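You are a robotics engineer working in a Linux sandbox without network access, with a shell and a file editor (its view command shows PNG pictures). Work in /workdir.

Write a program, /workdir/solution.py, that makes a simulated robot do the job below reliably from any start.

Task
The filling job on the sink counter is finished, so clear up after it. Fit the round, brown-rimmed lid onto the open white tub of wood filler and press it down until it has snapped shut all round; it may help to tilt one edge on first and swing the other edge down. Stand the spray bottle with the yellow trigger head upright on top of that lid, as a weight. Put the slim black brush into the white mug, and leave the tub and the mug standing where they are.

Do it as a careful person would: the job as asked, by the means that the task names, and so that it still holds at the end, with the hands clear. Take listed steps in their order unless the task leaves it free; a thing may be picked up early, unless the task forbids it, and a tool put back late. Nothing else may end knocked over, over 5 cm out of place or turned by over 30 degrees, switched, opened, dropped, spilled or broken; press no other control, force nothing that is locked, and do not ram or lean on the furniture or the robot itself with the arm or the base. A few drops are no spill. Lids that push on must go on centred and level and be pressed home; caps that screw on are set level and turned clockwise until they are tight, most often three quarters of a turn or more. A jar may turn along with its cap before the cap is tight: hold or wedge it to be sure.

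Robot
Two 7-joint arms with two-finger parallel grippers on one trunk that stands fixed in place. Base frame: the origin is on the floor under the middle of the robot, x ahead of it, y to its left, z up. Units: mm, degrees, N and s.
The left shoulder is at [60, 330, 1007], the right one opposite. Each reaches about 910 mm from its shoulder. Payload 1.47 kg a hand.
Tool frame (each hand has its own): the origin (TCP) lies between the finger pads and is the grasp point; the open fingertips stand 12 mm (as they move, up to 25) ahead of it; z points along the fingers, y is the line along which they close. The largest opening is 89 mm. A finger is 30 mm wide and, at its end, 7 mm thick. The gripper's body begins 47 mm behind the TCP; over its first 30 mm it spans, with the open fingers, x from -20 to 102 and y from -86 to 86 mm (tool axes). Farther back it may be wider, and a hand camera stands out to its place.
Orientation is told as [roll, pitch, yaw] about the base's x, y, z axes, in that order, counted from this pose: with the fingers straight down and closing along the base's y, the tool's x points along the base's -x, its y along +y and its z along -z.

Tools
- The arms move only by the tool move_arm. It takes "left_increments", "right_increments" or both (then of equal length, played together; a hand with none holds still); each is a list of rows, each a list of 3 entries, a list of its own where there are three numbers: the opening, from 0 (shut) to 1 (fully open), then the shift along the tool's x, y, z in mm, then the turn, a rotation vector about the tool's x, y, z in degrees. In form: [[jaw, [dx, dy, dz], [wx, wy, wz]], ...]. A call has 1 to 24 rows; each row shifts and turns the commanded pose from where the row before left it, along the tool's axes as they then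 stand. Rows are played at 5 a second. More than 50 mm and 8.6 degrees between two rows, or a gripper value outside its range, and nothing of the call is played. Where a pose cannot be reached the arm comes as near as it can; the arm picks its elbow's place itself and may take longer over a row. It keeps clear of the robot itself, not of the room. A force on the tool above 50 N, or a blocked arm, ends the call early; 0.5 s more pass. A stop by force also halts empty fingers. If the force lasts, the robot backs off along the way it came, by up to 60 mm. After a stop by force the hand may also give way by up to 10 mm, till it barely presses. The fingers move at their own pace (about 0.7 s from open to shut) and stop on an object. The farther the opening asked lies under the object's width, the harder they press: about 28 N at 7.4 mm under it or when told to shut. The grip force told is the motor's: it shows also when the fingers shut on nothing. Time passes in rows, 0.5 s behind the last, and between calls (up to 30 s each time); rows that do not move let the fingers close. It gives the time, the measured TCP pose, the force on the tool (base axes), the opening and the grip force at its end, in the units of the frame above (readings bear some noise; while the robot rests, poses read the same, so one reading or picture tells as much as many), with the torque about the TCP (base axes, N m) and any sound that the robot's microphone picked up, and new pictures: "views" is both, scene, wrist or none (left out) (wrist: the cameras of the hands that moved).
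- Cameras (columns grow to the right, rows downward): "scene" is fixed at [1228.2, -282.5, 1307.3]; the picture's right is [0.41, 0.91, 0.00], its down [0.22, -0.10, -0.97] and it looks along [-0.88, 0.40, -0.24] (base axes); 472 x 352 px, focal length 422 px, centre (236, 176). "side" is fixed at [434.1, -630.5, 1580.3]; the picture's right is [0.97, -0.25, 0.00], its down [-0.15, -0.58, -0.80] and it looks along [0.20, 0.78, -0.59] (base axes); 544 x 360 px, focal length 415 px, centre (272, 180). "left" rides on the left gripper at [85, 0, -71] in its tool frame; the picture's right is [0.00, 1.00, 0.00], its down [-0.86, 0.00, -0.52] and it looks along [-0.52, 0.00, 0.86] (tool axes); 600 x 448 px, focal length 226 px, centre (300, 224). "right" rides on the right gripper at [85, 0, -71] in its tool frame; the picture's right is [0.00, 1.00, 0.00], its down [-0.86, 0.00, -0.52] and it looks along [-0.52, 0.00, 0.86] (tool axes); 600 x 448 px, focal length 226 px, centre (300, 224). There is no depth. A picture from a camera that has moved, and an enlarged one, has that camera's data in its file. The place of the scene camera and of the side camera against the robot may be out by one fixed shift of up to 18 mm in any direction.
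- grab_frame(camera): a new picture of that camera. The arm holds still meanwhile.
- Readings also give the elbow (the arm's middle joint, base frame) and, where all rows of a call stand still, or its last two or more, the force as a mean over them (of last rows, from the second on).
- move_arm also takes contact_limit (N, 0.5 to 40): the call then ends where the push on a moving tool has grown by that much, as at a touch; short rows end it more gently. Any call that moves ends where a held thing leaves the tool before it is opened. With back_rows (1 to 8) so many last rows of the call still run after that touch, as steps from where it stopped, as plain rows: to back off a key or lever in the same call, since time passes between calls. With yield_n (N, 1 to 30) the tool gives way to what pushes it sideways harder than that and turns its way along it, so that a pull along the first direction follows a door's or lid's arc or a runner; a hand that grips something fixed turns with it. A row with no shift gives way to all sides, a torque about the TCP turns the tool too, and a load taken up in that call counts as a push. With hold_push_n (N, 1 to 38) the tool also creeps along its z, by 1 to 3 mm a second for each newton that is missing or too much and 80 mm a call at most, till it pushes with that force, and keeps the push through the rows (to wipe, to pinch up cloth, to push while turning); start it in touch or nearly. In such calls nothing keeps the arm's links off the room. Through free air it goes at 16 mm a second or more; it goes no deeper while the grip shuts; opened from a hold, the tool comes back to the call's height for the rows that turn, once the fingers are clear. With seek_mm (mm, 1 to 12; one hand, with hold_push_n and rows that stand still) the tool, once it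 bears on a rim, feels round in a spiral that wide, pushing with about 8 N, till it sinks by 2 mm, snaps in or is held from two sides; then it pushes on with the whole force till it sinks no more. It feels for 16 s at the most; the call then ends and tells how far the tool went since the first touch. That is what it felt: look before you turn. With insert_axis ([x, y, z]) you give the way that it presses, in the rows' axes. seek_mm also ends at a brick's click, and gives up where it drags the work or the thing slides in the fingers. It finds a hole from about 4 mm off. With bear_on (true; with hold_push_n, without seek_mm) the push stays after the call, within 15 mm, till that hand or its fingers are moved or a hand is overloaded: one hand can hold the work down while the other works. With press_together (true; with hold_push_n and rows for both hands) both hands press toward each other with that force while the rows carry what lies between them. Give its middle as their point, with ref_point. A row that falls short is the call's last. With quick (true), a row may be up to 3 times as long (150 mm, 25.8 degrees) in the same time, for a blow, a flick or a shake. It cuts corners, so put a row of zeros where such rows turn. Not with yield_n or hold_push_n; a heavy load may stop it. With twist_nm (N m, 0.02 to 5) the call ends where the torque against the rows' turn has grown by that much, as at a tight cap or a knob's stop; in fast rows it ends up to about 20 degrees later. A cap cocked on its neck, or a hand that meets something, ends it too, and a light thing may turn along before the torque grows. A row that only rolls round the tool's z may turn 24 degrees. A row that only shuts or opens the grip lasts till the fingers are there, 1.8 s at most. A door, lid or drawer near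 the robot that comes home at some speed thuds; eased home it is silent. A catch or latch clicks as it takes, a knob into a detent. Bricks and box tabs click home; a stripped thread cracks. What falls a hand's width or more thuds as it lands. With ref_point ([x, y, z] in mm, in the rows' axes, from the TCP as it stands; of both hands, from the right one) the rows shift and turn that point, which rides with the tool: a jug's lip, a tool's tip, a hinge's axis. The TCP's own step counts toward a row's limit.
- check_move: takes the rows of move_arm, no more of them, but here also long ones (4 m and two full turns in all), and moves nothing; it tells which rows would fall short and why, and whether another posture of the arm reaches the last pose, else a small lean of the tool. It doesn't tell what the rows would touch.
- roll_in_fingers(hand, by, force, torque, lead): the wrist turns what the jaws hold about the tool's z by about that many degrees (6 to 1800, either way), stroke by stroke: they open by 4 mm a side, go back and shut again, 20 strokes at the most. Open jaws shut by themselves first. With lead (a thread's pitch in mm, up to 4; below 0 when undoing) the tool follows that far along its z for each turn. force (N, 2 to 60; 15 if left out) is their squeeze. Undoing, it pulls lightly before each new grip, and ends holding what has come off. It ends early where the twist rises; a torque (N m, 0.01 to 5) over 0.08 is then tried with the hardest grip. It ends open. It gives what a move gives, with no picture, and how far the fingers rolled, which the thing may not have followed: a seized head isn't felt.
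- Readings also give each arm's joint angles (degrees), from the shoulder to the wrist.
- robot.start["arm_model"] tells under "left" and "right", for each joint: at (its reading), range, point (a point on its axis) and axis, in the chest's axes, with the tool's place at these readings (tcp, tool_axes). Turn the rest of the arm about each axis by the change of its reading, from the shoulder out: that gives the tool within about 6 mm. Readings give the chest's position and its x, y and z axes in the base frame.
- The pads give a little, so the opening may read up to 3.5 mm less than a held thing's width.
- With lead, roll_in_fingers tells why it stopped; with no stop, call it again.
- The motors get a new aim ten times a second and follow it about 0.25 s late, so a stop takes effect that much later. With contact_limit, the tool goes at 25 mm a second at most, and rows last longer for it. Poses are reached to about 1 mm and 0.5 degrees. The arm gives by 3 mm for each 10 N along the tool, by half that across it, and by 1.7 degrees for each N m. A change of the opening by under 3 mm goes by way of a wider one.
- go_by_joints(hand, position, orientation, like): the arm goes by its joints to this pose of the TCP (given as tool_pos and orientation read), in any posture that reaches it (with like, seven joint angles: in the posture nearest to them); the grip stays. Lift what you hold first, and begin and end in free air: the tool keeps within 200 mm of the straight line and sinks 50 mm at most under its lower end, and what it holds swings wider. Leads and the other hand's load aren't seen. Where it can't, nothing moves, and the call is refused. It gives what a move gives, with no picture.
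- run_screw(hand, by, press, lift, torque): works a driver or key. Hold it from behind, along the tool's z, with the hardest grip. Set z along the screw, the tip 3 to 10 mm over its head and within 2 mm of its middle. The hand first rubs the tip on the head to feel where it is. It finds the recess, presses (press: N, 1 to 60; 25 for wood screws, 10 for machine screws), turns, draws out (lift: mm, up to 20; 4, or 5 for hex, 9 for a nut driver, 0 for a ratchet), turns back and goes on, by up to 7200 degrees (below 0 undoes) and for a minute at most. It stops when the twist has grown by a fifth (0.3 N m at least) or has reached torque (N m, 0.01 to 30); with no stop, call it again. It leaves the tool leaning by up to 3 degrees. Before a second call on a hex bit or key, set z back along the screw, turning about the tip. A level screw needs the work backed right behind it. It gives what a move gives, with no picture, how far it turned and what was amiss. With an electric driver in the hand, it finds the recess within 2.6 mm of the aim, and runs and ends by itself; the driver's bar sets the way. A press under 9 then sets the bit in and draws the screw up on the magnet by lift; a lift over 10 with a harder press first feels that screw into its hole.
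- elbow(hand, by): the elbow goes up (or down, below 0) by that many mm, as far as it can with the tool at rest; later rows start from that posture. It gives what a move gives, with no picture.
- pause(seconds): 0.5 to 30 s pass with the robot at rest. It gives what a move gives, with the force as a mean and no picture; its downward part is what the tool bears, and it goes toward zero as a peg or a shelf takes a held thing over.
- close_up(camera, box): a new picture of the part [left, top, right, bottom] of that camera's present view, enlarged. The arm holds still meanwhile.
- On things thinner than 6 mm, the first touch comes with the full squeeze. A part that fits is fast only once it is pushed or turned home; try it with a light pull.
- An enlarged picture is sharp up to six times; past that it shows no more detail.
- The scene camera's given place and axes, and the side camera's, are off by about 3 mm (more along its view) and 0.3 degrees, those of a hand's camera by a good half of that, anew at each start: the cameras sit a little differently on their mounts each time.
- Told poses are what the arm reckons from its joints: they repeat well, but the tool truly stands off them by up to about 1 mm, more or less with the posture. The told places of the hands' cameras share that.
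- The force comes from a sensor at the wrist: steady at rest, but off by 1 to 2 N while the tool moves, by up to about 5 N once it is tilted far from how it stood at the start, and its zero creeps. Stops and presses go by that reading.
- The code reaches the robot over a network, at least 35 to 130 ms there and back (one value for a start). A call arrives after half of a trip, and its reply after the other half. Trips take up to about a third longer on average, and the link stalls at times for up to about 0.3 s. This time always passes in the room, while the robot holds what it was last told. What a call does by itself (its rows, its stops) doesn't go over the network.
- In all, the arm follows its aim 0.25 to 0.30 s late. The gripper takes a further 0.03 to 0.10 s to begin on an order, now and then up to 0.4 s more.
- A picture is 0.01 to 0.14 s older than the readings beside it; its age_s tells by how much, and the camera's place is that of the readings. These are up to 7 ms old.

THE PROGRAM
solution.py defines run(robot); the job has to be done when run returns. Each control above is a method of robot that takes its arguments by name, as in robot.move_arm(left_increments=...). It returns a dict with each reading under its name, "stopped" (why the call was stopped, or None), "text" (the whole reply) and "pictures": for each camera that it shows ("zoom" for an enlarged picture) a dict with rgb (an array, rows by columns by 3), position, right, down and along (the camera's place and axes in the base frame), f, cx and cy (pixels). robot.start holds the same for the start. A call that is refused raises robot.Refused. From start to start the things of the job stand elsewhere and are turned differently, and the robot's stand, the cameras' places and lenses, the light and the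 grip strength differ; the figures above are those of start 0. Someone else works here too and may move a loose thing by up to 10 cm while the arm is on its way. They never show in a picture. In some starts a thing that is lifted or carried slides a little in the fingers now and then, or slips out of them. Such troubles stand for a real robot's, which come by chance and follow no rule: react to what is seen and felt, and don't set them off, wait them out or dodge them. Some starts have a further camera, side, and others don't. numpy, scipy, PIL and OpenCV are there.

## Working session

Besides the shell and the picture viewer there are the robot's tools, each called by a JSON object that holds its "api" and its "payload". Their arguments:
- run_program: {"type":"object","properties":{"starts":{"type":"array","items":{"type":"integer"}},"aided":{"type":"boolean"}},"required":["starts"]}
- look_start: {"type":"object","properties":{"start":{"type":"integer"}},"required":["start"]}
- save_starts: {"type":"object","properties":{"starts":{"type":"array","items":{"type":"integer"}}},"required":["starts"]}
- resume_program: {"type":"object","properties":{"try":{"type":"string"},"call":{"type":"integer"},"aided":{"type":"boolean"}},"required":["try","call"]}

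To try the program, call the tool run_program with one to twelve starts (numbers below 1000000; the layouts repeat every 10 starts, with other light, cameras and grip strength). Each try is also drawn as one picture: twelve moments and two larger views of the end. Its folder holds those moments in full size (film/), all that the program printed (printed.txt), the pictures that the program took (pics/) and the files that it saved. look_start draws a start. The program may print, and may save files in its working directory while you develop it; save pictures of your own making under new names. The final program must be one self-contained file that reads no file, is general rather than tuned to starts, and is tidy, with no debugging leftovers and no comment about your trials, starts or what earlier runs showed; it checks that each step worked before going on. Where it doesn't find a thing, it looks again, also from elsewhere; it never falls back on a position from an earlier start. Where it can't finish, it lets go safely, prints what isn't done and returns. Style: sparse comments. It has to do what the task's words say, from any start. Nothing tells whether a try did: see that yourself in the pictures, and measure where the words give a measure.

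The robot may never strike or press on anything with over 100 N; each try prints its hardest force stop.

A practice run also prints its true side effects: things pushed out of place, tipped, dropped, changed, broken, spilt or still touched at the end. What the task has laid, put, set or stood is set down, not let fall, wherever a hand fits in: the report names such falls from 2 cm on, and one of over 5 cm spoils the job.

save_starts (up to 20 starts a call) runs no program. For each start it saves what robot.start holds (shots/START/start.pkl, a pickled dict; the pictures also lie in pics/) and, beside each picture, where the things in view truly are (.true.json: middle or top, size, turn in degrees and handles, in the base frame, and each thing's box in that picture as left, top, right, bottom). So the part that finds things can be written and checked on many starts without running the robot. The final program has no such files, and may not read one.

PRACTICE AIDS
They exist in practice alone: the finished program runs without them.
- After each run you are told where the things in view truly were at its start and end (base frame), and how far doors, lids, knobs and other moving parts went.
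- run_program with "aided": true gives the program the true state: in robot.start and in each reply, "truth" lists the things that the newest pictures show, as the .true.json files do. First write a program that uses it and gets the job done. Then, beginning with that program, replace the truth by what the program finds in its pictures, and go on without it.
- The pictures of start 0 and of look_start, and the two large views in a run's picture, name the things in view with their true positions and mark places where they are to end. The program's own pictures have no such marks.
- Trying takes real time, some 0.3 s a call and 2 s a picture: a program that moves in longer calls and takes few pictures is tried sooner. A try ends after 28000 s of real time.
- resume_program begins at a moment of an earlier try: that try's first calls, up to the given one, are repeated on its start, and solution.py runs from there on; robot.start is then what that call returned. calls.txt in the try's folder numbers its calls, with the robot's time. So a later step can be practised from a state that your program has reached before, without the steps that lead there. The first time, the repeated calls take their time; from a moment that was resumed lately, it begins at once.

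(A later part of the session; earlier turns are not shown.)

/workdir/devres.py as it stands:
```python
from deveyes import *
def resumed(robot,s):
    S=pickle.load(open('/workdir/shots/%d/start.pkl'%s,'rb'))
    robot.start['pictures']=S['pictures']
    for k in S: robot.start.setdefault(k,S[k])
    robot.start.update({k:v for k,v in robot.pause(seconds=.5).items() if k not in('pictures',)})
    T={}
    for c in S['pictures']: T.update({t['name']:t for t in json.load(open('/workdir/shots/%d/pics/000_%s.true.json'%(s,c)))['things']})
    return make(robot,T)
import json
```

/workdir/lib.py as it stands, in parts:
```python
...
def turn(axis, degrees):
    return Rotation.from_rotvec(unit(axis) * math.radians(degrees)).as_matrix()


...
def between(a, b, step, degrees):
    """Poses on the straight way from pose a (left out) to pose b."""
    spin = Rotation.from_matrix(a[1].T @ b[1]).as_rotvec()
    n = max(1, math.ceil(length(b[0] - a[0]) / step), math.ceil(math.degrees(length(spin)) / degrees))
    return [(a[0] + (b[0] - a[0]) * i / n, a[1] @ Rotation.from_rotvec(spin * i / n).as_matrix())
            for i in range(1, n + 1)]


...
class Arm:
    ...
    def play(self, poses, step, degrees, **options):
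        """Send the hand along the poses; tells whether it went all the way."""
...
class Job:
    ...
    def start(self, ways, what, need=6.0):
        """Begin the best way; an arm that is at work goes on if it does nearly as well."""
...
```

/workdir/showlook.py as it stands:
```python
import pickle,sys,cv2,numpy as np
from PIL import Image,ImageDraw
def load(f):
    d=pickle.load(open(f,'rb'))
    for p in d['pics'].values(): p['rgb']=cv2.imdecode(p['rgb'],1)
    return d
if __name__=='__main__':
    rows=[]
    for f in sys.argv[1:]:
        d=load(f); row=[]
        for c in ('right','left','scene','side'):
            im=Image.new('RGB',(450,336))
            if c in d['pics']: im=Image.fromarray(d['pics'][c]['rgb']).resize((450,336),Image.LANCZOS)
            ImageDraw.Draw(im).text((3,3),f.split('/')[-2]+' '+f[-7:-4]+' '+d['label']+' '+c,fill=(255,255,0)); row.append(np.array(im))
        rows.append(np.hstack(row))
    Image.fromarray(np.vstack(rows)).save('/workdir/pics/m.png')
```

{"api": "run_program", "payload": {"starts": [4,6,8,9,10,17], "aided": true}}

```text
start 4: the program ran to its end; ended at 308 s after 376 calls; force stops 0; side effects: spray head was dropped, not set down; picture: runs/023_start4/film.png
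truly, at the start (base frame, mm): wood filler tub middle [420.0, -569.0, 990.0], turned -90.0 degrees; spray bottle of green cleaner middle [615.0, -320.0, 1064.0], turned -90.0 degrees; lid middle [260.0, -559.0, 950.0], turned -90.0 degrees; black detail brush middle [438.0, -374.0, 949.0], turned 101.0 degrees; enamel mug middle [560.0, -524.0, 985.0], turned -90.0 degrees; spray head middle [615.0, -313.0, 1100.0], turned -90.0 degrees; spray trigger middle [615.0, -291.0, 1196.0], turned to -0.0 degrees (shut 0.0, open 18.0)
truly, at the end (base frame, mm): wood filler tub middle [416.0, -573.0, 990.0], turned -87.0 degrees; spray bottle of green cleaner middle [415.0, -573.0, 1157.0], turned -69.0 degrees; lid middle [416.0, -573.0, 1033.0], turned -113.0 degrees; black detail brush middle [574.0, -523.0, 1002.0], turned -38.0 degrees; enamel mug middle [560.0, -524.0, 985.0], turned -90.0 degrees; spray trigger middle [404.0, -546.0, 1289.0], turned to -0.0 degrees (shut 0.0, open 18.0); spray head middle [412.0, -566.0, 1193.0], turned -69.0 degrees
truly, parts that move: spray trigger turns from 0 (shut) to 18 (open) degrees: -0 at the start, -0 to -0 on the way, -0 at the end; swing spout turns from -35 (shut) to 70 (open) degrees: 0 at the start, 0 to 0 on the way, 0 at the end; hot tap turns from 0 (shut) to 85 (open) degrees: 0 at the start, 0 to 0 on the way, 0 at the end; cold tap turns from 0 (shut) to 85 (open) degrees: 0 at the start, 0 to 0 on the way, 0 at the end
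0 [1028.0, 1038.0] moved 1
down [-6.3 -5.   1.9] [ 0.7  2.2 -4.9]
  205 saw lid [416.0, -573.0, 1033.0] tilt 0 yaw -113.0 [1028.0, 1038.0] moved 0
  214 saw bottle [391.0, -412.0, 1064.0] tilt 0 yaw -129.0 [945.0, 1183.0] moved 187
  214 saw lid [416.0, -573.0, 1033.0] tilt 0 yaw -113.0 [1028.0, 1038.0] moved 0
the bottle does not stand on the middle of the lid
  214 saw bottle [391.0, -412.0, 1064.0] tilt 0 yaw -129.0 [945.0, 1183.0] moved 0
  214 saw lid [416.0, -573.0, 1033.0] tilt 0 yaw -113.0 [1028.0, 1038.0] moved 0
  226 saw bottle [391.0, -412.0, 1064.0] tilt 0 yaw -129.0 [945.0, 1183.0] moved 0
  229 saw bottle [391.0, -412.0, 1064.0] tilt 0 yaw -129.0 [945.0, 1183.0] moved 0
  231 saw bottle [391.0, -412.0, 1064.0] tilt 0 yaw -129.0 [945.0, 1183.0] moved 0
  233 saw bottle [391.0, -412.0, 1064.0] tilt 0 yaw -129.0 [945.0, 1183.0] moved 0
weight [ 0.2  0.3 -6.2] 50.7
  in hand bottle [-65.2   0.1  10.1]
  239 saw bottle [376.0, -412.0, 1078.0] tilt 0 yaw -129.0 [959.0, 1197.0] moved 0
weight [-0.5  0.2 -5.7] 50.7
  in hand bottle [-65.5   0.9   9.3]
  246 saw bottle [415.0, -573.0, 1178.0] tilt 0 yaw -69.0 [1059.0, 1298.0] moved 0
  246 saw lid [416.0, -573.0, 1033.0] tilt 0 yaw -113.0 [1028.0, 1038.0] moved 0
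down [-0.2  0.4  0.7] [-0.8  0.1 -3.3]
  252 saw lid [416.0, -573.0, 1033.0] tilt 0 yaw -113.0 [1028.0, 1038.0] moved 0
  263 saw bottle [415.0, -573.0, 1157.0] tilt 0 yaw -69.0 [1038.0, 1276.0] moved 1
  263 saw lid [416.0, -573.0, 1033.0] tilt 0 yaw -113.0 [1028.0, 1038.0] moved 0
stand_bottle done 263.3
  263 saw mug [560.0, -524.0, 985.0] tilt 0 yaw -90.0 [945.0, 1025.0] moved 0
  263 saw brush [445.0, -371.0, 949.0] tilt 1 yaw 107.0 [944.0, 955.0] moved 8
  276 saw brush [445.0, -371.0, 949.0] tilt 1 yaw 107.0 [944.0, 955.0] moved 0
  278 saw brush [445.0, -371.0, 949.0] tilt 1 yaw 107.0 [944.0, 955.0] moved 0
  282 saw brush [445.0, -371.0, 949.0] tilt 1 yaw 107.0 [944.0, 955.0] moved 0
brush (-1, 102, 15, 0, 1) right [ 0.2 -0.6  0.4]
  brush in hand [12.7 -6.8 29.1] expected [13.6 -0.  28.4] 1 [1014.0, 1026.0] ends expected z [1021.1 1020.8]
  brush in hand [12.2 -8.1 28.3] expected [13.6 -0.  28.4] 67 [1055.0, 1194.0] ends expected z [1056.8 1190.9]
  290 saw mug [560.0, -524.0, 985.0] tilt 0 yaw -90.0 [945.0, 1025.0] moved 0
in mug True [ 1.4 -1.1 -2.7] 9.1
  299 saw mug [559.0, -524.0, 985.0] tilt 0 yaw -90.0 [945.0, 1025.0] moved 1
  307 saw mug [560.0, -524.0, 985.0] tilt 0 yaw -90.0 [945.0, 1025.0] moved 0
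stow_brush done 307.1

start 6: the program ran to its end; ended at 285 s after 342 calls; force stops 0; side effects: none; picture: runs/023_start6/film.png
truly, at the start (base frame, mm): wood filler tub middle [654.0, -139.0, 990.0], turned -31.0 degrees; spray bottle of green cleaner middle [630.0, 169.0, 1064.0], turned -45.0 degrees; lid middle [546.0, -249.0, 950.0], turned -45.0 degrees; black detail brush middle [584.0, -13.0, 949.0], turned 62.0 degrees; enamel mug middle [771.0, -32.0, 985.0], turned 100.0 degrees; spray trigger middle [610.0, 189.0, 1196.0], turned to -0.0 degrees (shut 0.0, open 18.0); spray head middle [625.0, 174.0, 1100.0], turned -45.0 degrees
truly, at the end (base frame, mm): wood filler tub middle [653.0, -137.0, 990.0], turned -31.0 degrees; spray bottle of green cleaner middle [654.0, -136.0, 1157.0], turned -48.0 degrees; lid middle [653.0, -137.0, 1033.0], turned -46.0 degrees; black detail brush middle [788.0, -60.0, 1002.0], turned -32.0 degrees; enamel mug middle [770.0, -32.0, 985.0], turned 100.0 degrees; spray trigger middle [635.0, -114.0, 1289.0], turned to -0.0 degrees (shut 0.0, open 18.0); spray head middle [649.0, -130.0, 1193.0], turned -48.0 degrees
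truly, parts that move: spray trigger turns from 0 (shut) to 18 (open) degrees: -0 at the start, -0 to -0 on the way, -0 at the end; swing spout turns from -35 (shut) to 70 (open) degrees: 0 at the start, 0 to 0 on the way, 0 at the end; hot tap turns from 0 (shut) to 85 (open) degrees: 0 at the start, 0 to 0 on the way, 0 at the end; cold tap turns from 0 (shut) to 85 (open) degrees: 0 at the start, 0 to 0 on the way, 0 at the end
 lid [653.0, -137.0, 1033.0] tilt 0 yaw -46.0 [1028.0, 1038.0] moved 2
  163 saw bottle [630.0, 169.0, 1064.0] tilt 0 yaw -45.0 [945.0, 1183.0] moved 0
  166 saw bottle [630.0, 169.0, 1064.0] tilt 0 yaw -45.0 [945.0, 1183.0] moved 0
  168 saw bottle [630.0, 169.0, 1064.0] tilt 0 yaw -45.0 [945.0, 1183.0] moved 0
  170 saw bottle [630.0, 169.0, 1064.0] tilt 0 yaw -45.0 [945.0, 1183.0] moved 0
weight [-0.2  0.3 -5.8] 50.8
  in hand bottle [-65.6  -0.9  10.6]
  176 saw bottle [619.0, 159.0, 1078.0] tilt 0 yaw -45.0 [959.0, 1197.0] moved 0
weight [-0.3  0.4 -5.8] 50.8
  in hand bottle [-65.2  -0.5  11.6]
  182 saw bottle [654.0, -136.0, 1178.0] tilt 0 yaw -48.0 [1059.0, 1297.0] moved 0
  182 saw lid [653.0, -137.0, 1033.0] tilt 0 yaw -46.0 [1028.0, 1038.0] moved 0
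down [-0.1 -0.1  0.6] [ 0.4  0.6 -4. ]
  188 saw lid [653.0, -137.0, 1033.0] tilt 0 yaw -46.0 [1028.0, 1038.0] moved 0
  202 saw bottle [654.0, -136.0, 1157.0] tilt 0 yaw -48.0 [1038.0, 1276.0] moved 2
  202 saw lid [653.0, -137.0, 1033.0] tilt 0 yaw -46.0 [1028.0, 1038.0] moved 0
stand_bottle done 201.5
  202 saw mug [771.0, -32.0, 985.0] tilt 0 yaw 100.0 [945.0, 1025.0] moved 0
  202 saw brush [584.0, -13.0, 949.0] tilt 1 yaw 62.0 [944.0, 955.0] moved 0
  217 saw brush [584.0, -13.0, 949.0] tilt 1 yaw 62.0 [944.0, 955.0] moved 0
  218 saw brush [584.0, -13.0, 949.0] tilt 1 yaw 62.0 [944.0, 955.0] moved 0
  222 saw brush [585.0, -13.0, 949.0] tilt 1 yaw 62.0 [944.0, 955.0] moved 1
brush (-1, 102, 0, 0, -1) right [0.2 0.2 7.9]
the fingers did not close on the brush
  233 saw mug [771.0, -32.0, 985.0] tilt 0 yaw 100.0 [945.0, 1025.0] moved 0
  233 saw brush [585.0, -13.0, 949.0] tilt 1 yaw 62.0 [944.0, 955.0] moved 1
  248 saw brush [585.0, -13.0, 949.0] tilt 1 yaw 62.0 [944.0, 955.0] moved 0
  249 saw brush [585.0, -13.0, 949.0] tilt 1 yaw 62.0 [944.0, 955.0] moved 0
  253 saw brush [585.0, -13.0, 949.0] tilt 1 yaw 62.0 [944.0, 955.0] moved 0
brush (-1, 102, 15, 0, -1) left [ 0.2 -0.1  0.2]
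  brush in hand [-12.6   6.1  28.7] expected [-13.6  -0.   28.3] 1 [1014.0, 1026.0] ends expected z [1020.7 1020.7]
  brush in hand [-13.9   6.4  29.8] expected [-13.6  -0.   28.3] 67 [1054.0, 1193.0] ends expected z [1057.9 1192.4]
  263 saw mug [771.0, -32.0, 985.0] tilt 0 yaw 100.0 [945.0, 1025.0] moved 0
in mug True [ 1.5 -1.1 -1.4] 9.3
  271 saw mug [771.0, -32.0, 985.0] tilt 0 yaw 100.0 [945.0, 1025.0] moved 0
  284 saw mug [770.0, -32.0, 985.0] tilt 0 yaw 100.0 [945.0, 1025.0] moved 1
stow_brush done 284.1

start 8: the program ran to its end; ended at 287 s after 315 calls; force stops 0; side effects: none; picture: runs/023_start8/film.png
truly, at the start (base frame, mm): wood filler tub middle [628.0, -175.0, 990.0], turned -45.0 degrees; spray bottle of green cleaner middle [590.0, 138.0, 1064.0], turned -45.0 degrees; lid middle [508.0, -281.0, 950.0], turned -45.0 degrees; black detail brush middle [563.0, -109.0, 949.0], turned 43.0 degrees; enamel mug middle [695.0, -44.0, 985.0], turned -45.0 degrees; spray trigger middle [570.0, 159.0, 1196.0], turned to -0.0 degrees (shut 0.0, open 18.0); spray head middle [585.0, 143.0, 1100.0], turned -45.0 degrees
truly, at the end (base frame, mm): wood filler tub middle [627.0, -175.0, 990.0], turned -45.0 degrees; spray bottle of green cleaner middle [628.0, -176.0, 1157.0], turned -61.0 degrees; lid middle [627.0, -175.0, 1033.0], turned -45.0 degrees; black detail brush middle [663.0, -34.0, 1016.0], turned 12.0 degrees; enamel mug middle [696.0, -44.0, 985.0], turned -45.0 degrees; spray trigger middle [614.0, -151.0, 1289.0], turned to -0.0 degrees (shut 0.0, open 18.0); spray head middle [624.0, -169.0, 1193.0], turned -61.0 degrees
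truly, parts that move: spray trigger turns from 0 (shut) to 18 (open) degrees: -0 at the start, -0 to -0 on the way, -0 at the end; swing spout turns from -35 (shut) to 70 (open) degrees: 0 at the start, 0 to 0 on the way, 0 at the end; hot tap turns from 0 (shut) to 85 (open) degrees: 0 at the start, 0 to 0 on the way, 0 at the end; cold tap turns from 0 (shut) to 85 (open) degrees: 0 at the start, 0 to 0 on the way, 0 at the end
 yaw -45.0 [945.0, 955.0] moved 0
  65 saw lid [415.0, -264.0, 950.0] tilt 0 yaw -45.0 [945.0, 955.0] moved 0
  in hand [-1.4  1.5 72.6] tilt 0
  81 saw tub [627.0, -175.0, 990.0] tilt 0 yaw -45.0 [945.0, 1034.0] moved 1
  95 saw lid [627.0, -175.0, 1034.0] tilt 0 yaw -45.0 [1030.0, 1039.0] moved 1
rim [94.1 93.7 94.2 94. ]
pressed [92.6 92.5 92.6 92.4 92.4] [1, 0]
close_tub done 159.4
  171 saw bottle [590.0, 138.0, 1064.0] tilt 0 yaw -45.0 [945.0, 1183.0] moved 0
  171 saw lid [627.0, -175.0, 1033.0] tilt 0 yaw -45.0 [1028.0, 1038.0] moved 1
  187 saw bottle [590.0, 138.0, 1064.0] tilt 0 yaw -45.0 [945.0, 1183.0] moved 0
  190 saw bottle [590.0, 138.0, 1064.0] tilt 0 yaw -45.0 [945.0, 1183.0] moved 0
  192 saw bottle [590.0, 138.0, 1064.0] tilt 0 yaw -45.0 [945.0, 1183.0] moved 0
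  195 saw bottle [590.0, 138.0, 1064.0] tilt 0 yaw -45.0 [945.0, 1183.0] moved 0
weight [-0.2  0.2 -5.9] 50.8
  in hand bottle [-65.7  -0.9  11. ]
  202 saw bottle [580.0, 129.0, 1079.0] tilt 0 yaw -45.0 [960.0, 1198.0] moved 0
weight [-0.1  0.1 -5.4] 50.8
  in hand bottle [-65.5  -0.6  11.3]
  209 saw bottle [628.0, -175.0, 1178.0] tilt 0 yaw -61.0 [1059.0, 1298.0] moved 0
  209 saw lid [627.0, -175.0, 1033.0] tilt 0 yaw -45.0 [1028.0, 1038.0] moved 0
down [-0.3 -0.4  0.4] [ 0.3  0.1 -3.3]
  216 saw lid [627.0, -175.0, 1033.0] tilt 0 yaw -45.0 [1028.0, 1038.0] moved 0
  228 saw bottle [628.0, -176.0, 1157.0] tilt 0 yaw -61.0 [1038.0, 1276.0] moved 2
  228 saw lid [627.0, -175.0, 1033.0] tilt 0 yaw -45.0 [1028.0, 1038.0] moved 0
stand_bottle done 227.5
  228 saw mug [695.0, -44.0, 985.0] tilt 0 yaw -45.0 [945.0, 1025.0] moved 0
  228 saw brush [563.0, -109.0, 949.0] tilt 1 yaw 43.0 [944.0, 955.0] moved 0
  243 saw brush [563.0, -109.0, 949.0] tilt 1 yaw 43.0 [944.0, 955.0] moved 0
  245 saw brush [563.0, -109.0, 949.0] tilt 1 yaw 43.0 [944.0, 955.0] moved 0
  250 saw brush [563.0, -109.0, 949.0] tilt 1 yaw 43.0 [944.0, 955.0] moved 0
brush (1, 130, 60, 0, 1) right [ 0.  -0.1  0.3]
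  brush in hand [15.3  6.9 72.5] expected [16.8 -0.  71.9] 1 [1006.0, 1017.0] ends expected z [1012.6 1012.6]
  brush in hand [13.2  6.4 73.5] expected [16.8 -0.  71.9] 92 [1055.0, 1198.0] ends expected z [1056.9 1191.1]
  261 saw mug [695.0, -44.0, 985.0] tilt 0 yaw -45.0 [945.0, 1025.0] moved 0
in mug True [ 0.3 -0.2 -3.4] 9.2
  270 saw mug [696.0, -44.0, 985.0] tilt 0 yaw -45.0 [945.0, 1025.0] moved 1
  286 saw mug [696.0, -44.0, 985.0] tilt 0 yaw -45.0 [945.0, 1025.0] moved 1
stow_brush done 285.8

start 9: the program ran to its end; ended at 256 s after 304 calls; force stops 0; side effects: none; picture: runs/023_start9/film.png
truly, at the start (base frame, mm): wood filler tub middle [625.0, -143.0, 990.0], turned 166.0 degrees; spray bottle of green cleaner middle [578.0, 181.0, 1064.0], turned -45.0 degrees; lid middle [496.0, -240.0, 950.0], turned -45.0 degrees; black detail brush middle [570.0, 19.0, 949.0], turned 65.0 degrees; enamel mug middle [728.0, 4.0, 985.0], turned 118.0 degrees; spray trigger middle [557.0, 201.0, 1196.0], turned to -0.0 degrees (shut 0.0, open 18.0); spray head middle [572.0, 186.0, 1100.0], turned -45.0 degrees
truly, at the end (base frame, mm): wood filler tub middle [625.0, -142.0, 990.0], turned 166.0 degrees; spray bottle of green cleaner middle [626.0, -142.0, 1157.0], turned -41.0 degrees; lid middle [625.0, -142.0, 1033.0], turned -46.0 degrees; black detail brush middle [750.0, -8.0, 1004.0], turned 169.0 degrees; enamel mug middle [727.0, 3.0, 985.0], turned 118.0 degrees; spray trigger middle [604.0, -123.0, 1289.0], turned to -0.0 degrees (shut 0.0, open 18.0); spray head middle [621.0, -137.0, 1193.0], turned -41.0 degrees
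truly, parts that move: spray trigger turns from 0 (shut) to 18 (open) degrees: -0 at the start, -0 to -0 on the way, -0 at the end; swing spout turns from -35 (shut) to 70 (open) degrees: 0 at the start, 0 to 0 on the way, 0 at the end; hot tap turns from 0 (shut) to 85 (open) degrees: 0 at the start, 0 to 0 on the way, 0 at the end; cold tap turns from 0 (shut) to 85 (open) degrees: 0 at the start, 0 to 0 on the way, 0 at the end
tilt 0 yaw -45.0 [945.0, 955.0] moved 0
  52 saw lid [444.0, -231.0, 950.0] tilt 0 yaw -45.0 [945.0, 955.0] moved 0
  in hand [-1.   0.2 71.7] tilt 0
  67 saw tub [624.0, -142.0, 990.0] tilt 0 yaw 166.0 [945.0, 1034.0] moved 1
  78 saw lid [625.0, -143.0, 1037.0] tilt 3 yaw -45.0 [1028.0, 1046.0] moved 3
rim [92.6 92.9 92.5 92.1]
pressed [91.3 91.1 91.3 91.3 91.3] [1, 0]
close_tub done 134.2
  138 saw bottle [578.0, 181.0, 1064.0] tilt 0 yaw -45.0 [945.0, 1183.0] moved 0
  138 saw lid [625.0, -142.0, 1033.0] tilt 0 yaw -46.0 [1028.0, 1038.0] moved 1
  153 saw bottle [578.0, 181.0, 1064.0] tilt 0 yaw -45.0 [945.0, 1183.0] moved 0
  156 saw bottle [578.0, 181.0, 1064.0] tilt 0 yaw -45.0 [945.0, 1183.0] moved 0
  158 saw bottle [578.0, 181.0, 1064.0] tilt 0 yaw -45.0 [945.0, 1183.0] moved 0
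  161 saw bottle [578.0, 181.0, 1064.0] tilt 0 yaw -45.0 [945.0, 1183.0] moved 0
weight [ 0.   0.  -5.8] 50.8
  in hand bottle [-64.3  -0.4   9.7]
  167 saw bottle [567.0, 170.0, 1079.0] tilt 0 yaw -45.0 [960.0, 1198.0] moved 0
weight [-0.1 -0.3 -5.8] 50.4
  in hand bottle [-65.1   0.2   9.5]
  173 saw bottle [625.0, -143.0, 1178.0] tilt 0 yaw -41.0 [1059.0, 1298.0] moved 0
  173 saw lid [625.0, -142.0, 1033.0] tilt 0 yaw -46.0 [1028.0, 1038.0] moved 0
down [ 0.1 -0.1  0.5] [ 0.6 -0.2 -4.6]
  180 saw lid [625.0, -142.0, 1033.0] tilt 0 yaw -46.0 [1028.0, 1038.0] moved 0
  192 saw bottle [626.0, -142.0, 1157.0] tilt 0 yaw -41.0 [1038.0, 1276.0] moved 1
  192 saw lid [625.0, -142.0, 1033.0] tilt 0 yaw -46.0 [1028.0, 1038.0] moved 0
stand_bottle done 192.4
  192 saw mug [728.0, 4.0, 985.0] tilt 0 yaw 118.0 [945.0, 1025.0] moved 0
  192 saw brush [570.0, 19.0, 949.0] tilt 1 yaw 65.0 [944.0, 955.0] moved 0
  204 saw brush [570.0, 19.0, 949.0] tilt 1 yaw 65.0 [944.0, 955.0] moved 0
  205 saw brush [570.0, 19.0, 949.0] tilt 1 yaw 65.0 [944.0, 955.0] moved 0
  209 saw brush [570.0, 19.0, 949.0] tilt 1 yaw 65.0 [944.0, 955.0] moved 0
brush (1, 112, 15, 0, -1) right [0.2 0.2 0.5]
  brush in hand [-22.2  -6.4  31.6] expected [-23.3   0.   30.9] 1 [1014.0, 1025.0] ends expected z [1020.8 1021.1]
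  brush in hand [-23.4  -6.8  31.8] expected [-23.3   0.   30.9] 66 [1055.0, 1193.0] ends expected z [1057.5 1191.9]
  230 saw mug [728.0, 4.0, 985.0] tilt 0 yaw 118.0 [945.0, 1025.0] moved 0
in mug True [ 1.5  0.5 -3. ] 9.2
  239 saw mug [727.0, 3.0, 985.0] tilt 0 yaw 118.0 [945.0, 1025.0] moved 1
  255 saw mug [727.0, 3.0, 985.0] tilt 0 yaw 118.0 [945.0, 1025.0] moved 1
stow_brush done 255.3

start 10: the program ran to its end; ended at 367 s after 408 calls; force stops 0; side effects: none; picture: runs/023_start10/film.png
truly, at the start (base frame, mm): wood filler tub middle [685.0, -109.0, 990.0], turned 164.0 degrees; spray bottle of green cleaner middle [662.0, 207.0, 1064.0], turned -45.0 degrees; lid middle [581.0, -213.0, 950.0], turned -45.0 degrees; black detail brush middle [638.0, 60.0, 949.0], turned -123.0 degrees; enamel mug middle [768.0, 24.0, 985.0], turned -45.0 degrees; spray trigger middle [642.0, 228.0, 1196.0], turned to -0.0 degrees (shut 0.0, open 18.0); spray head middle [657.0, 213.0, 1100.0], turned -45.0 degrees
truly, at the end (base frame, mm): wood filler tub middle [690.0, -107.0, 990.0], turned 161.0 degrees; spray bottle of green cleaner middle [690.0, -105.0, 1157.0], turned -40.0 degrees; lid middle [690.0, -107.0, 1033.0], turned -48.0 degrees; black detail brush middle [613.0, 36.0, 949.0], turned -130.0 degrees; enamel mug middle [768.0, 24.0, 985.0], turned -45.0 degrees; spray trigger middle [668.0, -86.0, 1289.0], turned to -0.0 degrees (shut 0.0, open 18.0); spray head middle [684.0, -100.0, 1193.0], turned -40.0 degrees
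truly, parts that move: spray trigger turns from 0 (shut) to 18 (open) degrees: -0 at the start, -0 to -0 on the way, -0 at the end; swing spout turns from -35 (shut) to 70 (open) degrees: 0 at the start, 0 to 0 on the way, 0 at the end; hot tap turns from 0 (shut) to 85 (open) degrees: 0 at the start, 0 to 0 on the way, 0 at the end; cold tap turns from 0 (shut) to 85 (open) degrees: 0 at the start, 0 to 0 on the way, 0 at the end
45.0 [945.0, 955.0] moved 1
  144 saw lid [478.0, -193.0, 950.0] tilt 0 yaw -45.0 [945.0, 955.0] moved 0
  147 saw lid [478.0, -193.0, 950.0] tilt 0 yaw -45.0 [945.0, 955.0] moved 0
  in hand [-1.  -7.2 74. ] tilt 7
  in hand [-0.9 -5.8 70.5] tilt 5
  in hand [-0.8 -5.4 69.9] tilt 5
  in hand [-0.2 -5.3 69.9] tilt 5
  in hand [-0.6 -4.7 70.3] tilt 5
  in hand [-1.3 -4.9 70.7] tilt 5
  in hand [-0.6 -4.7 70.5] tilt 5
  in hand [-1.3 -5.  70.2] tilt 4
  200 saw tub [690.0, -107.0, 990.0] tilt 0 yaw 161.0 [945.0, 1034.0] moved 2
  214 saw lid [690.0, -107.0, 1034.0] tilt 0 yaw -46.0 [1030.0, 1039.0] moved 2
rim [92.9 93.4 93.2 93.3]
pressed [90.9 91.1 90.8 90.6 90.8] [1, 0]
close_tub done 275.8
  280 saw bottle [662.0, 207.0, 1064.0] tilt 0 yaw -45.0 [945.0, 1183.0] moved 0
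  280 saw lid [690.0, -107.0, 1033.0] tilt 0 yaw -48.0 [1028.0, 1038.0] moved 1
  303 saw bottle [662.0, 207.0, 1064.0] tilt 0 yaw -45.0 [945.0, 1183.0] moved 0
  306 saw bottle [662.0, 207.0, 1064.0] tilt 0 yaw -45.0 [945.0, 1183.0] moved 0
  308 saw bottle [662.0, 207.0, 1064.0] tilt 0 yaw -45.0 [945.0, 1183.0] moved 0
  311 saw bottle [662.0, 207.0, 1064.0] tilt 0 yaw -45.0 [945.0, 1183.0] moved 0
weight [ 0.2 -0.4 -5.4] 50.5
  in hand bottle [-65.4   0.7  11.6]
  317 saw bottle [653.0, 196.0, 1079.0] tilt 0 yaw -45.0 [960.0, 1198.0] moved 0
weight [ 0.5 -0.3 -5. ] 49.0
  in hand bottle [-71.    0.3  10.4]
  324 saw bottle [690.0, -107.0, 1173.0] tilt 0 yaw -40.0 [1054.0, 1293.0] moved 0
  324 saw lid [690.0, -107.0, 1033.0] tilt 0 yaw -48.0 [1028.0, 1038.0] moved 0
down [-0.9  0.7  6. ] [ 0.6  0.1 -3.9]
  330 saw lid [690.0, -107.0, 1033.0] tilt 0 yaw -48.0 [1028.0, 1038.0] moved 0
  343 saw bottle [690.0, -105.0, 1157.0] tilt 0 yaw -40.0 [1038.0, 1276.0] moved 2
  343 saw lid [690.0, -107.0, 1033.0] tilt 0 yaw -48.0 [1028.0, 1038.0] moved 0
stand_bottle done 342.7
  343 saw mug [768.0, 24.0, 985.0] tilt 0 yaw -45.0 [945.0, 1025.0] moved 0
  343 saw brush [638.0, 60.0, 949.0] tilt 1 yaw -123.0 [944.0, 955.0] moved 0
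  351 saw brush [638.0, 60.0, 949.0] tilt 1 yaw -123.0 [944.0, 955.0] moved 0
  353 saw brush [638.0, 60.0, 949.0] tilt 1 yaw -123.0 [944.0, 955.0] moved 0
  357 saw brush [638.0, 60.0, 949.0] tilt 1 yaw -123.0 [944.0, 955.0] moved 0
brush (-1, 102, 30, -6, -1) left [0.3 0.8 0.3]
  brush in hand [-10.3   5.9  37. ] expected [-10.9  -0.3  37.2] 0 [1013.0, 1024.0] ends expected z [1019.4 1020. ]
the left arm was stopped on its way
GAVE UP the brush slipped out of the fingers

start 17: the program ran to its end; ended at 295 s after 328 calls; force stops 0; side effects: none; picture: runs/023_start17/film.png
truly, at the start (base frame, mm): wood filler tub middle [714.0, -143.0, 990.0], turned 45.0 degrees; spray bottle of green cleaner middle [695.0, 175.0, 1064.0], turned -45.0 degrees; lid middle [613.0, -245.0, 950.0], turned -45.0 degrees; black detail brush middle [658.0, -60.0, 949.0], turned 51.0 degrees; enamel mug middle [774.0, 27.0, 985.0], turned -42.0 degrees; spray trigger middle [675.0, 195.0, 1196.0], turned to -0.0 degrees (shut 0.0, open 18.0); spray head middle [690.0, 180.0, 1100.0], turned -45.0 degrees
truly, at the end (base frame, mm): wood filler tub middle [714.0, -142.0, 990.0], turned 44.0 degrees; spray bottle of green cleaner middle [714.0, -142.0, 1157.0], turned -58.0 degrees; lid middle [714.0, -142.0, 1033.0], turned -47.0 degrees; black detail brush middle [787.0, 22.0, 1012.0], turned 126.0 degrees; enamel mug middle [774.0, 27.0, 985.0], turned -42.0 degrees; spray trigger middle [698.0, -118.0, 1289.0], turned to -0.0 degrees (shut 0.0, open 18.0); spray head middle [710.0, -136.0, 1193.0], turned -58.0 degrees
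truly, parts that move: spray trigger turns from 0 (shut) to 18 (open) degrees: -0 at the start, -0 to -0 on the way, -0 at the end; swing spout turns from -35 (shut) to 70 (open) degrees: 0 at the start, 0 to 0 on the way, 0 at the end; hot tap turns from 0 (shut) to 85 (open) degrees: 0 at the start, 0 to 0 on the way, 0 at the end; cold tap turns from 0 (shut) to 85 (open) degrees: 0 at the start, 0 to 0 on the way, 0 at the end
4.0] tilt 0 yaw -45.0 [1030.0, 1039.0] moved 2
rim [92.1 91.9 91.9 92.1]
pressed [89.8 89.8 89.9 89.9 89.6] [1, 0]
close_tub done 151.8
  160 saw bottle [695.0, 175.0, 1064.0] tilt 0 yaw -45.0 [945.0, 1183.0] moved 0
  160 saw lid [714.0, -142.0, 1033.0] tilt 0 yaw -47.0 [1028.0, 1038.0] moved 2
  181 saw bottle [695.0, 175.0, 1064.0] tilt 0 yaw -45.0 [945.0, 1183.0] moved 0
  184 saw bottle [695.0, 175.0, 1064.0] tilt 0 yaw -45.0 [945.0, 1183.0] moved 0
  186 saw bottle [695.0, 175.0, 1064.0] tilt 0 yaw -45.0 [945.0, 1183.0] moved 0
  189 saw bottle [695.0, 175.0, 1064.0] tilt 0 yaw -45.0 [945.0, 1183.0] moved 0
weight [ 0.3  0.4 -5.9] 50.3
  in hand bottle [-65.3   0.9  10.9]
  195 saw bottle [685.0, 164.0, 1078.0] tilt 0 yaw -45.0 [959.0, 1197.0] moved 0
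weight [ 0.2  0.2 -5.7] 50.3
  in hand bottle [-65.1   0.2  10.2]
  202 saw bottle [714.0, -142.0, 1179.0] tilt 0 yaw -58.0 [1060.0, 1298.0] moved 0
  202 saw lid [714.0, -142.0, 1033.0] tilt 0 yaw -47.0 [1028.0, 1038.0] moved 0
down [-0.7 -0.2  0.5] [ 0.3 -0.  -3.7]
  210 saw lid [714.0, -142.0, 1033.0] tilt 0 yaw -47.0 [1028.0, 1038.0] moved 0
  221 saw bottle [714.0, -142.0, 1157.0] tilt 0 yaw -58.0 [1038.0, 1276.0] moved 0
  221 saw lid [714.0, -142.0, 1033.0] tilt 0 yaw -47.0 [1028.0, 1038.0] moved 0
stand_bottle done 221.0
  221 saw mug [774.0, 27.0, 985.0] tilt 0 yaw -42.0 [945.0, 1025.0] moved 0
  221 saw brush [658.0, -60.0, 949.0] tilt 1 yaw 51.0 [944.0, 955.0] moved 0
  237 saw brush [618.0, -15.0, 949.0] tilt 1 yaw 61.0 [944.0, 955.0] moved 60
the brush was moved
  250 saw mug [774.0, 27.0, 985.0] tilt 0 yaw -42.0 [945.0, 1025.0] moved 0
  250 saw brush [618.0, -15.0, 949.0] tilt 1 yaw 61.0 [944.0, 955.0] moved 0
  258 saw brush [618.0, -15.0, 949.0] tilt 1 yaw 61.0 [944.0, 955.0] moved 0
  260 saw brush [618.0, -15.0, 949.0] tilt 1 yaw 61.0 [944.0, 955.0] moved 0
  264 saw brush [618.0, -15.0, 949.0] tilt 1 yaw 61.0 [944.0, 955.0] moved 0
brush (1, 130, 15, 0, -1) right [0.4 0.1 0. ]
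  brush in hand [-40.6  -6.8  36.6] expected [-40.7   0.   35.4] 1 [1015.0, 1026.0] ends expected z [1021.  1021.3]
  brush in hand [-39.   -6.   36.4] expected [-40.7   0.   35.4] 73 [1054.0, 1198.0] ends expected z [1056.1 1190.6]
  276 saw mug [774.0, 27.0, 985.0] tilt 0 yaw -42.0 [945.0, 1025.0] moved 0
in mug True [ 1.  -0.2 -3.5] 9.4
  285 saw mug [774.0, 28.0, 985.0] tilt 0 yaw -42.0 [945.0, 1025.0] moved 1
  294 saw mug [774.0, 27.0, 985.0] tilt 0 yaw -42.0 [945.0, 1025.0] moved 0
stow_brush done 293.9
```

```bash
cd /workdir; for s in 4 10; do echo == $s; head -42 runs/023_start$s/printed.txt | cut -c1-130; done; for s in 6 8 9 17; do echo == $s;  grep -v "moved [0-2]$" runs/023_start$s/printed.txt | sed -n 5,12p | cut -c1-150; done
```

```text
== 4
glance right -55 -50.23272942508253 [ 259.  -454.3 1364.6]
glance left 35 34.90271795854816 [ 319.4    5.1 1309.7]
glance right 10 9.8 [ 289.1 -358.8 1367.5]
glance left -25 -24.900000000000002 [ 328.7 -103.1 1310.2]
  21 saw lid [260.0, -559.0, 950.0] tilt 0 yaw -90.0 [945.0, 954.0] moved 0
  21 saw tub [420.0, -569.0, 990.0] tilt 0 yaw -90.0 [945.0, 1034.0] moved 0
  40 saw lid [260.0, -559.0, 950.0] tilt 0 yaw -90.0 [945.0, 954.0] moved 0
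  44 saw lid [260.0, -559.0, 950.0] tilt 0 yaw -90.0 [945.0, 954.0] moved 0
  52 saw lid [305.0, -424.0, 950.0] tilt 0 yaw -90.0 [945.0, 955.0] moved 12
  56 saw lid [305.0, -424.0, 950.0] tilt 0 yaw -90.0 [945.0, 955.0] moved 0
  59 saw lid [305.0, -414.0, 950.0] tilt 0 yaw -90.0 [945.0, 955.0] moved 2
  70 saw lid [305.0, -414.0, 950.0] tilt 0 yaw -90.0 [945.0, 955.0] moved 0
  73 saw lid [305.0, -414.0, 950.0] tilt 0 yaw -90.0 [945.0, 955.0] moved 0
  in hand [ 1.2 -0.8 73.3] tilt 0
  90 saw tub [420.0, -566.0, 990.0] tilt 0 yaw -90.0 [945.0, 1034.0] moved 3
  103 saw lid [420.0, -566.0, 1034.0] tilt 0 yaw -116.0 [1030.0, 1039.0] moved 3
rim [93.9 93.8 94.2 93.5]
pressed [92.3 92.  92.4 92.4 92.3] [1, 0]
close_tub done 153.3
  158 saw bottle [615.0, -320.0, 1064.0] tilt 0 yaw -90.0 [945.0, 1183.0] moved 0
  158 saw lid [422.0, -567.0, 1033.0] tilt 0 yaw -116.0 [1028.0, 1038.0] moved 2
  172 saw bottle [615.0, -320.0, 1064.0] tilt 0 yaw -90.0 [945.0, 1183.0] moved 0
  175 saw bottle [615.0, -320.0, 1064.0] tilt 0 yaw -90.0 [945.0, 1183.0] moved 0
  177 saw bottle [615.0, -320.0, 1064.0] tilt 0 yaw -90.0 [945.0, 1183.0] moved 0
  179 saw bottle [615.0, -320.0, 1064.0] tilt 0 yaw -90.0 [945.0, 1183.0] moved 0
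weight [ 0.2 -0.2 -6.1] 50.4
  in hand bottle [-64.4   0.4  10.9]
  185 saw bottle [600.0, -321.0, 1079.0] tilt 0 yaw -90.0 [959.0, 1198.0] moved 0
weight [ 1.4  1.7 -5.2] 47.7
  in hand bottle [-92.9 -23.6 -27.3]
  191 saw bottle [434.0, -523.0, 1151.0] tilt 24 yaw -132.0 [1021.0, 1280.0] moved 0
  191 saw lid [417.0, -573.0, 1033.0] tilt 0 yaw -114.0 [1028.0, 1038.0] moved 8
down [-5.  -5.4 -8. ] [ 1.2  2.4 -3.1]
  198 saw lid [416.0, -573.0, 1033.0] tilt 0 yaw -113.0 [1028.0, 1038.0] moved 1
  200 saw lid [416.0, -573.0, 1033.0] tilt 0 yaw -113.0 [1028.0, 1038.0] moved 1
down [-6.3 -5.   1.9] [ 0.7  2.2 -4.9]
  205 saw lid [416.0, -573.0, 1033.0] tilt 0 yaw -113.0 [1028.0, 1038.0] moved 0
  214 saw bottle [391.0, -412.0, 1064.0] tilt 0 yaw -129.0 [945.0, 1183.0] moved 187
  214 saw lid [416.0, -573.0, 1033.0] tilt 0 yaw -113.0 [1028.0, 1038.0] moved 0
the bottle does not stand on the middle of the lid
  214 saw bottle [391.0, -412.0, 1064.0] tilt 0 yaw -129.0 [945.0, 1183.0] moved 0
  214 saw lid [416.0, -573.0, 1033.0] tilt 0 yaw -113.0 [1028.0, 1038.0] moved 0
== 10
glance right -55 -54.810138809191336 [ 313.7 -290.2 1309.1]
glance left 35 34.90280941071202 [ 305.7  170.7 1325.4]
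glance right 10 9.900000000000002 [ 358.3 -181.7 1309.6]
glance left -25 -25.00262603722049 [ 315.1   61.6 1325.4]
  14 saw lid [581.0, -213.0, 950.0] tilt 0 yaw -45.0 [945.0, 954.0] moved 0
  14 saw tub [685.0, -109.0, 990.0] tilt 0 yaw 164.0 [945.0, 1034.0] moved 0
  25 saw lid [581.0, -213.0, 950.0] tilt 0 yaw -45.0 [945.0, 954.0] moved 0
  28 saw lid [581.0, -213.0, 950.0] tilt 0 yaw -45.0 [945.0, 955.0] moved 0
  35 saw lid [483.0, -194.0, 950.0] tilt 0 yaw -45.0 [945.0, 955.0] moved 6
  39 saw lid [483.0, -194.0, 950.0] tilt 0 yaw -45.0 [945.0, 955.0] moved 0
  42 saw lid [478.0, -194.0, 950.0] tilt 0 yaw -45.0 [945.0, 955.0] moved 1
  50 saw lid [478.0, -194.0, 950.0] tilt 0 yaw -45.0 [945.0, 955.0] moved 0
  53 saw lid [478.0, -194.0, 950.0] tilt 0 yaw -45.0 [945.0, 955.0] moved 0
  in hand [ 1.  12.2 72.5] tilt 13
  in hand [-0.1 12.8 72.7] tilt 13
  in hand [-0.3 12.2 72.5] tilt 13
  in hand [-0.1 12.5 73. ] tilt 12
  in hand [ 0.1  9.6 72.8] tilt 10
  in hand [ 0.3 10.2 72.7] tilt 10
  in hand [ 0.1 10.1 72.3] tilt 10
  in hand [ 0.5  7.6 73.1] tilt 7
the lid could not be lined up with the tub
  121 saw lid [474.0, -193.0, 950.0] tilt 0 yaw -45.0 [945.0, 955.0] moved 4
  121 saw tub [690.0, -108.0, 990.0] tilt 0 yaw 162.0 [945.0, 1034.0] moved 1
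  128 saw lid [474.0, -193.0, 950.0] tilt 0 yaw -45.0 [945.0, 955.0] moved 0
  132 saw lid [474.0, -193.0, 950.0] tilt 0 yaw -45.0 [945.0, 955.0] moved 0
  135 saw lid [478.0, -193.0, 950.0] tilt 0 yaw -45.0 [945.0, 955.0] moved 1
  144 saw lid [478.0, -193.0, 950.0] tilt 0 yaw -45.0 [945.0, 955.0] moved 0
  147 saw lid [478.0, -193.0, 950.0] tilt 0 yaw -45.0 [945.0, 955.0] moved 0
  in hand [-1.  -7.2 74. ] tilt 7
  in hand [-0.9 -5.8 70.5] tilt 5
  in hand [-0.8 -5.4 69.9] tilt 5
  in hand [-0.2 -5.3 69.9] tilt 5
  in hand [-0.6 -4.7 70.3] tilt 5
  in hand [-1.3 -4.9 70.7] tilt 5
  in hand [-0.6 -4.7 70.5] tilt 5
  in hand [-1.3 -5.  70.2] tilt 4
  200 saw tub [690.0, -107.0, 990.0] tilt 0 yaw 161.0 [945.0, 1034.0] moved 2
  214 saw lid [690.0, -107.0, 1034.0] tilt 0 yaw -46.0 [1030.0, 1039.0] moved 2
rim [92.9 93.4 93.2 93.3]
pressed [90.9 91.1 90.8 90.6 90.8] [1, 0]
close_tub done 275.8
== 6
  36 saw lid [450.0, -230.0, 950.0] tilt 0 yaw -46.0 [945.0, 955.0] moved 5
  in hand [ 0.4  0.9 73.3] tilt 0
  79 saw lid [651.0, -138.0, 1034.0] tilt 0 yaw -45.0 [1030.0, 1039.0] moved 3
rim [92.5 92.1 92.5 92.7]
pressed [90.7 90.8 90.7 90.7 90.8] [1, 0]
close_tub done 139.4
weight [-0.2  0.3 -5.8] 50.8
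  in hand bottle [-65.6  -0.9  10.6]
== 8
  47 saw lid [423.0, -264.0, 950.0] tilt 0 yaw -45.0 [945.0, 955.0] moved 9
  in hand [-1.4  1.5 72.6] tilt 0
rim [94.1 93.7 94.2 94. ]
pressed [92.6 92.5 92.6 92.4 92.4] [1, 0]
close_tub done 159.4
weight [-0.2  0.2 -5.9] 50.8
  in hand bottle [-65.7  -0.9  11. ]
weight [-0.1  0.1 -5.4] 50.8
== 9
  35 saw lid [447.0, -230.0, 950.0] tilt 0 yaw -45.0 [945.0, 955.0] moved 4
  in hand [-1.   0.2 71.7] tilt 0
  78 saw lid [625.0, -143.0, 1037.0] tilt 3 yaw -45.0 [1028.0, 1046.0] moved 3
rim [92.6 92.9 92.5 92.1]
pressed [91.3 91.1 91.3 91.3 91.3] [1, 0]
close_tub done 134.2
weight [ 0.   0.  -5.8] 50.8
  in hand bottle [-64.3  -0.4   9.7]
== 17
  45 saw lid [517.0, -227.0, 950.0] tilt 0 yaw -45.0 [945.0, 955.0] moved 4
  in hand [ 0.1  0.8 73.4] tilt 0
rim [92.1 91.9 91.9 92.1]
pressed [89.8 89.8 89.9 89.9 89.6] [1, 0]
close_tub done 151.8
weight [ 0.3  0.4 -5.9] 50.3
  in hand bottle [-65.3   0.9  10.9]
weight [ 0.2  0.2 -5.7] 50.3
```

View /workdir/runs/023_start4/film.png

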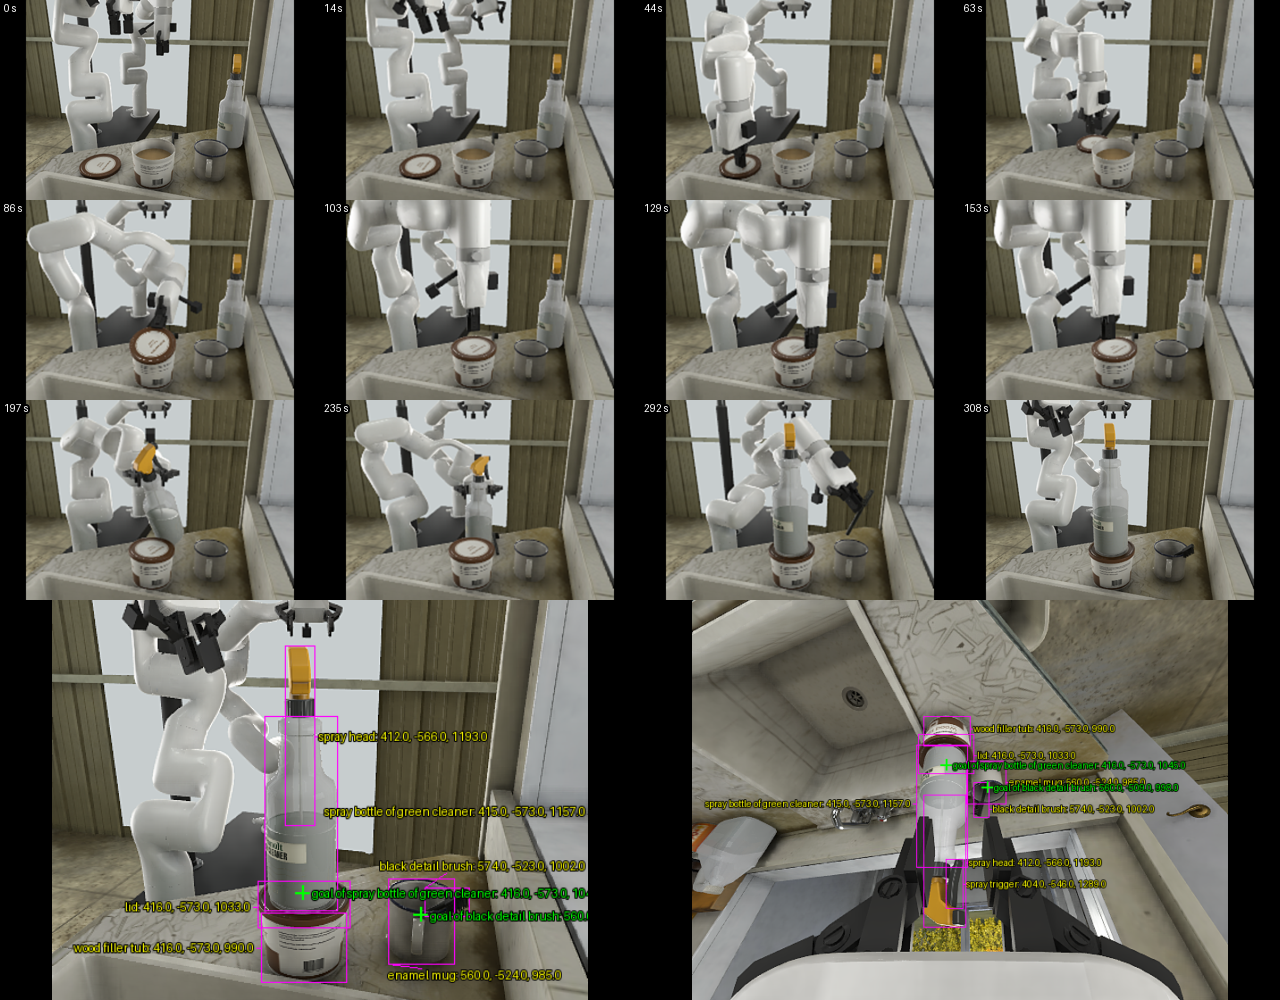

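```bash
cd /workdir && awk '$2>178 && $2<193' runs/023_start4/calls.txt; python - <<'EOF'
from showlook import *
import glob
for f in sorted(glob.glob('runs/023_start4/look_*.pkl')):
    d=pickle.load(open(f,'rb')); a=d['arms']
    if d['label']=='bottle': print(f,d['label'],[(h,a[h]['pos'],a[h]['opening']) for h in a if a[h]['load']])
EOF
```

```text
190 179.1 s move_arm
191 179.2 s close_up
192 179.2 s close_up
193 179.3 s close_up
194 180.5 s pause
195 182.3 s move_arm
196 183.9 s move_arm
197 185.0 s pause
198 185.1 s close_up
199 185.2 s close_up
200 185.3 s close_up
201 189.9 s move_arm
202 191.1 s pause
203 191.2 s close_up
204 191.2 s close_up
205 191.3 s close_up
206 191.4 s close_up
207 191.5 s close_up
208 191.6 s close_up
209 191.6 s close_up
210 192.5 s move_arm
runs/023_start4/look_023.pkl bottle []
runs/023_start4/look_025.pkl bottle []
runs/023_start4/look_026.pkl bottle []
runs/023_start4/look_027.pkl bottle []
runs/023_start4/look_028.pkl bottle []
runs/023_start4/look_029.pkl bottle [('right', array([ 592.6, -313.1, 1143.4]), 50.4)]
runs/023_start4/look_030.pkl bottle [('right', array([ 418.4, -557.1, 1243.3]), 47.7)]
runs/023_start4/look_035.pkl bottle []
runs/023_start4/look_037.pkl bottle []
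runs/023_start4/look_039.pkl bottle []
runs/023_start4/look_040.pkl bottle []
runs/023_start4/look_041.pkl bottle []
runs/023_start4/look_042.pkl bottle []
runs/023_start4/look_043.pkl bottle [('right', array([ 373.3, -402.3, 1143.2]), 50.7)]
runs/023_start4/look_044.pkl bottle [('right', array([ 406.2, -569.8, 1243.5]), 50.7)]
runs/023_start4/look_047.pkl bottle []
```

```bash
cd /workdir && cat > solution.py <<'EOF'
import sys
sys.path.insert(0,'/workdir')
from devres import *
def run(robot):
    room,arms=resumed(robot,4); a=arms[0]; a.asked=0
    end=np.array([423.5,-556.5,1244.]); spin=turn(UP,-1)
    d=pickle.load(open('/workdir/runs/023_start4/look_030.pkl','rb')); R=d['arms']['right']['rot']
    poses=between(a.aim,(at(a.pos,1244),a.rot),20,4); poses+=between(poses[-1],(end,R),20,4)
    for i,p in enumerate(poses):
        a.play([p],21,5)
        rep=robot.close_up(camera='side' if 'side' in robot.start['pictures'] else 'scene',box=[100,0,472,277]); t=tr(rep).get(NAMES['bottle'])
        print(i,a.reply['clock'],a.pos,a.opening,a.force,a.reply['right_moment'],a.reply['stopped'],t and ((np.array(t['centre'])-a.pos)@a.rot,t['tilt'],t['foot_top_z']))
EOF
```

```text
(no output)
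```

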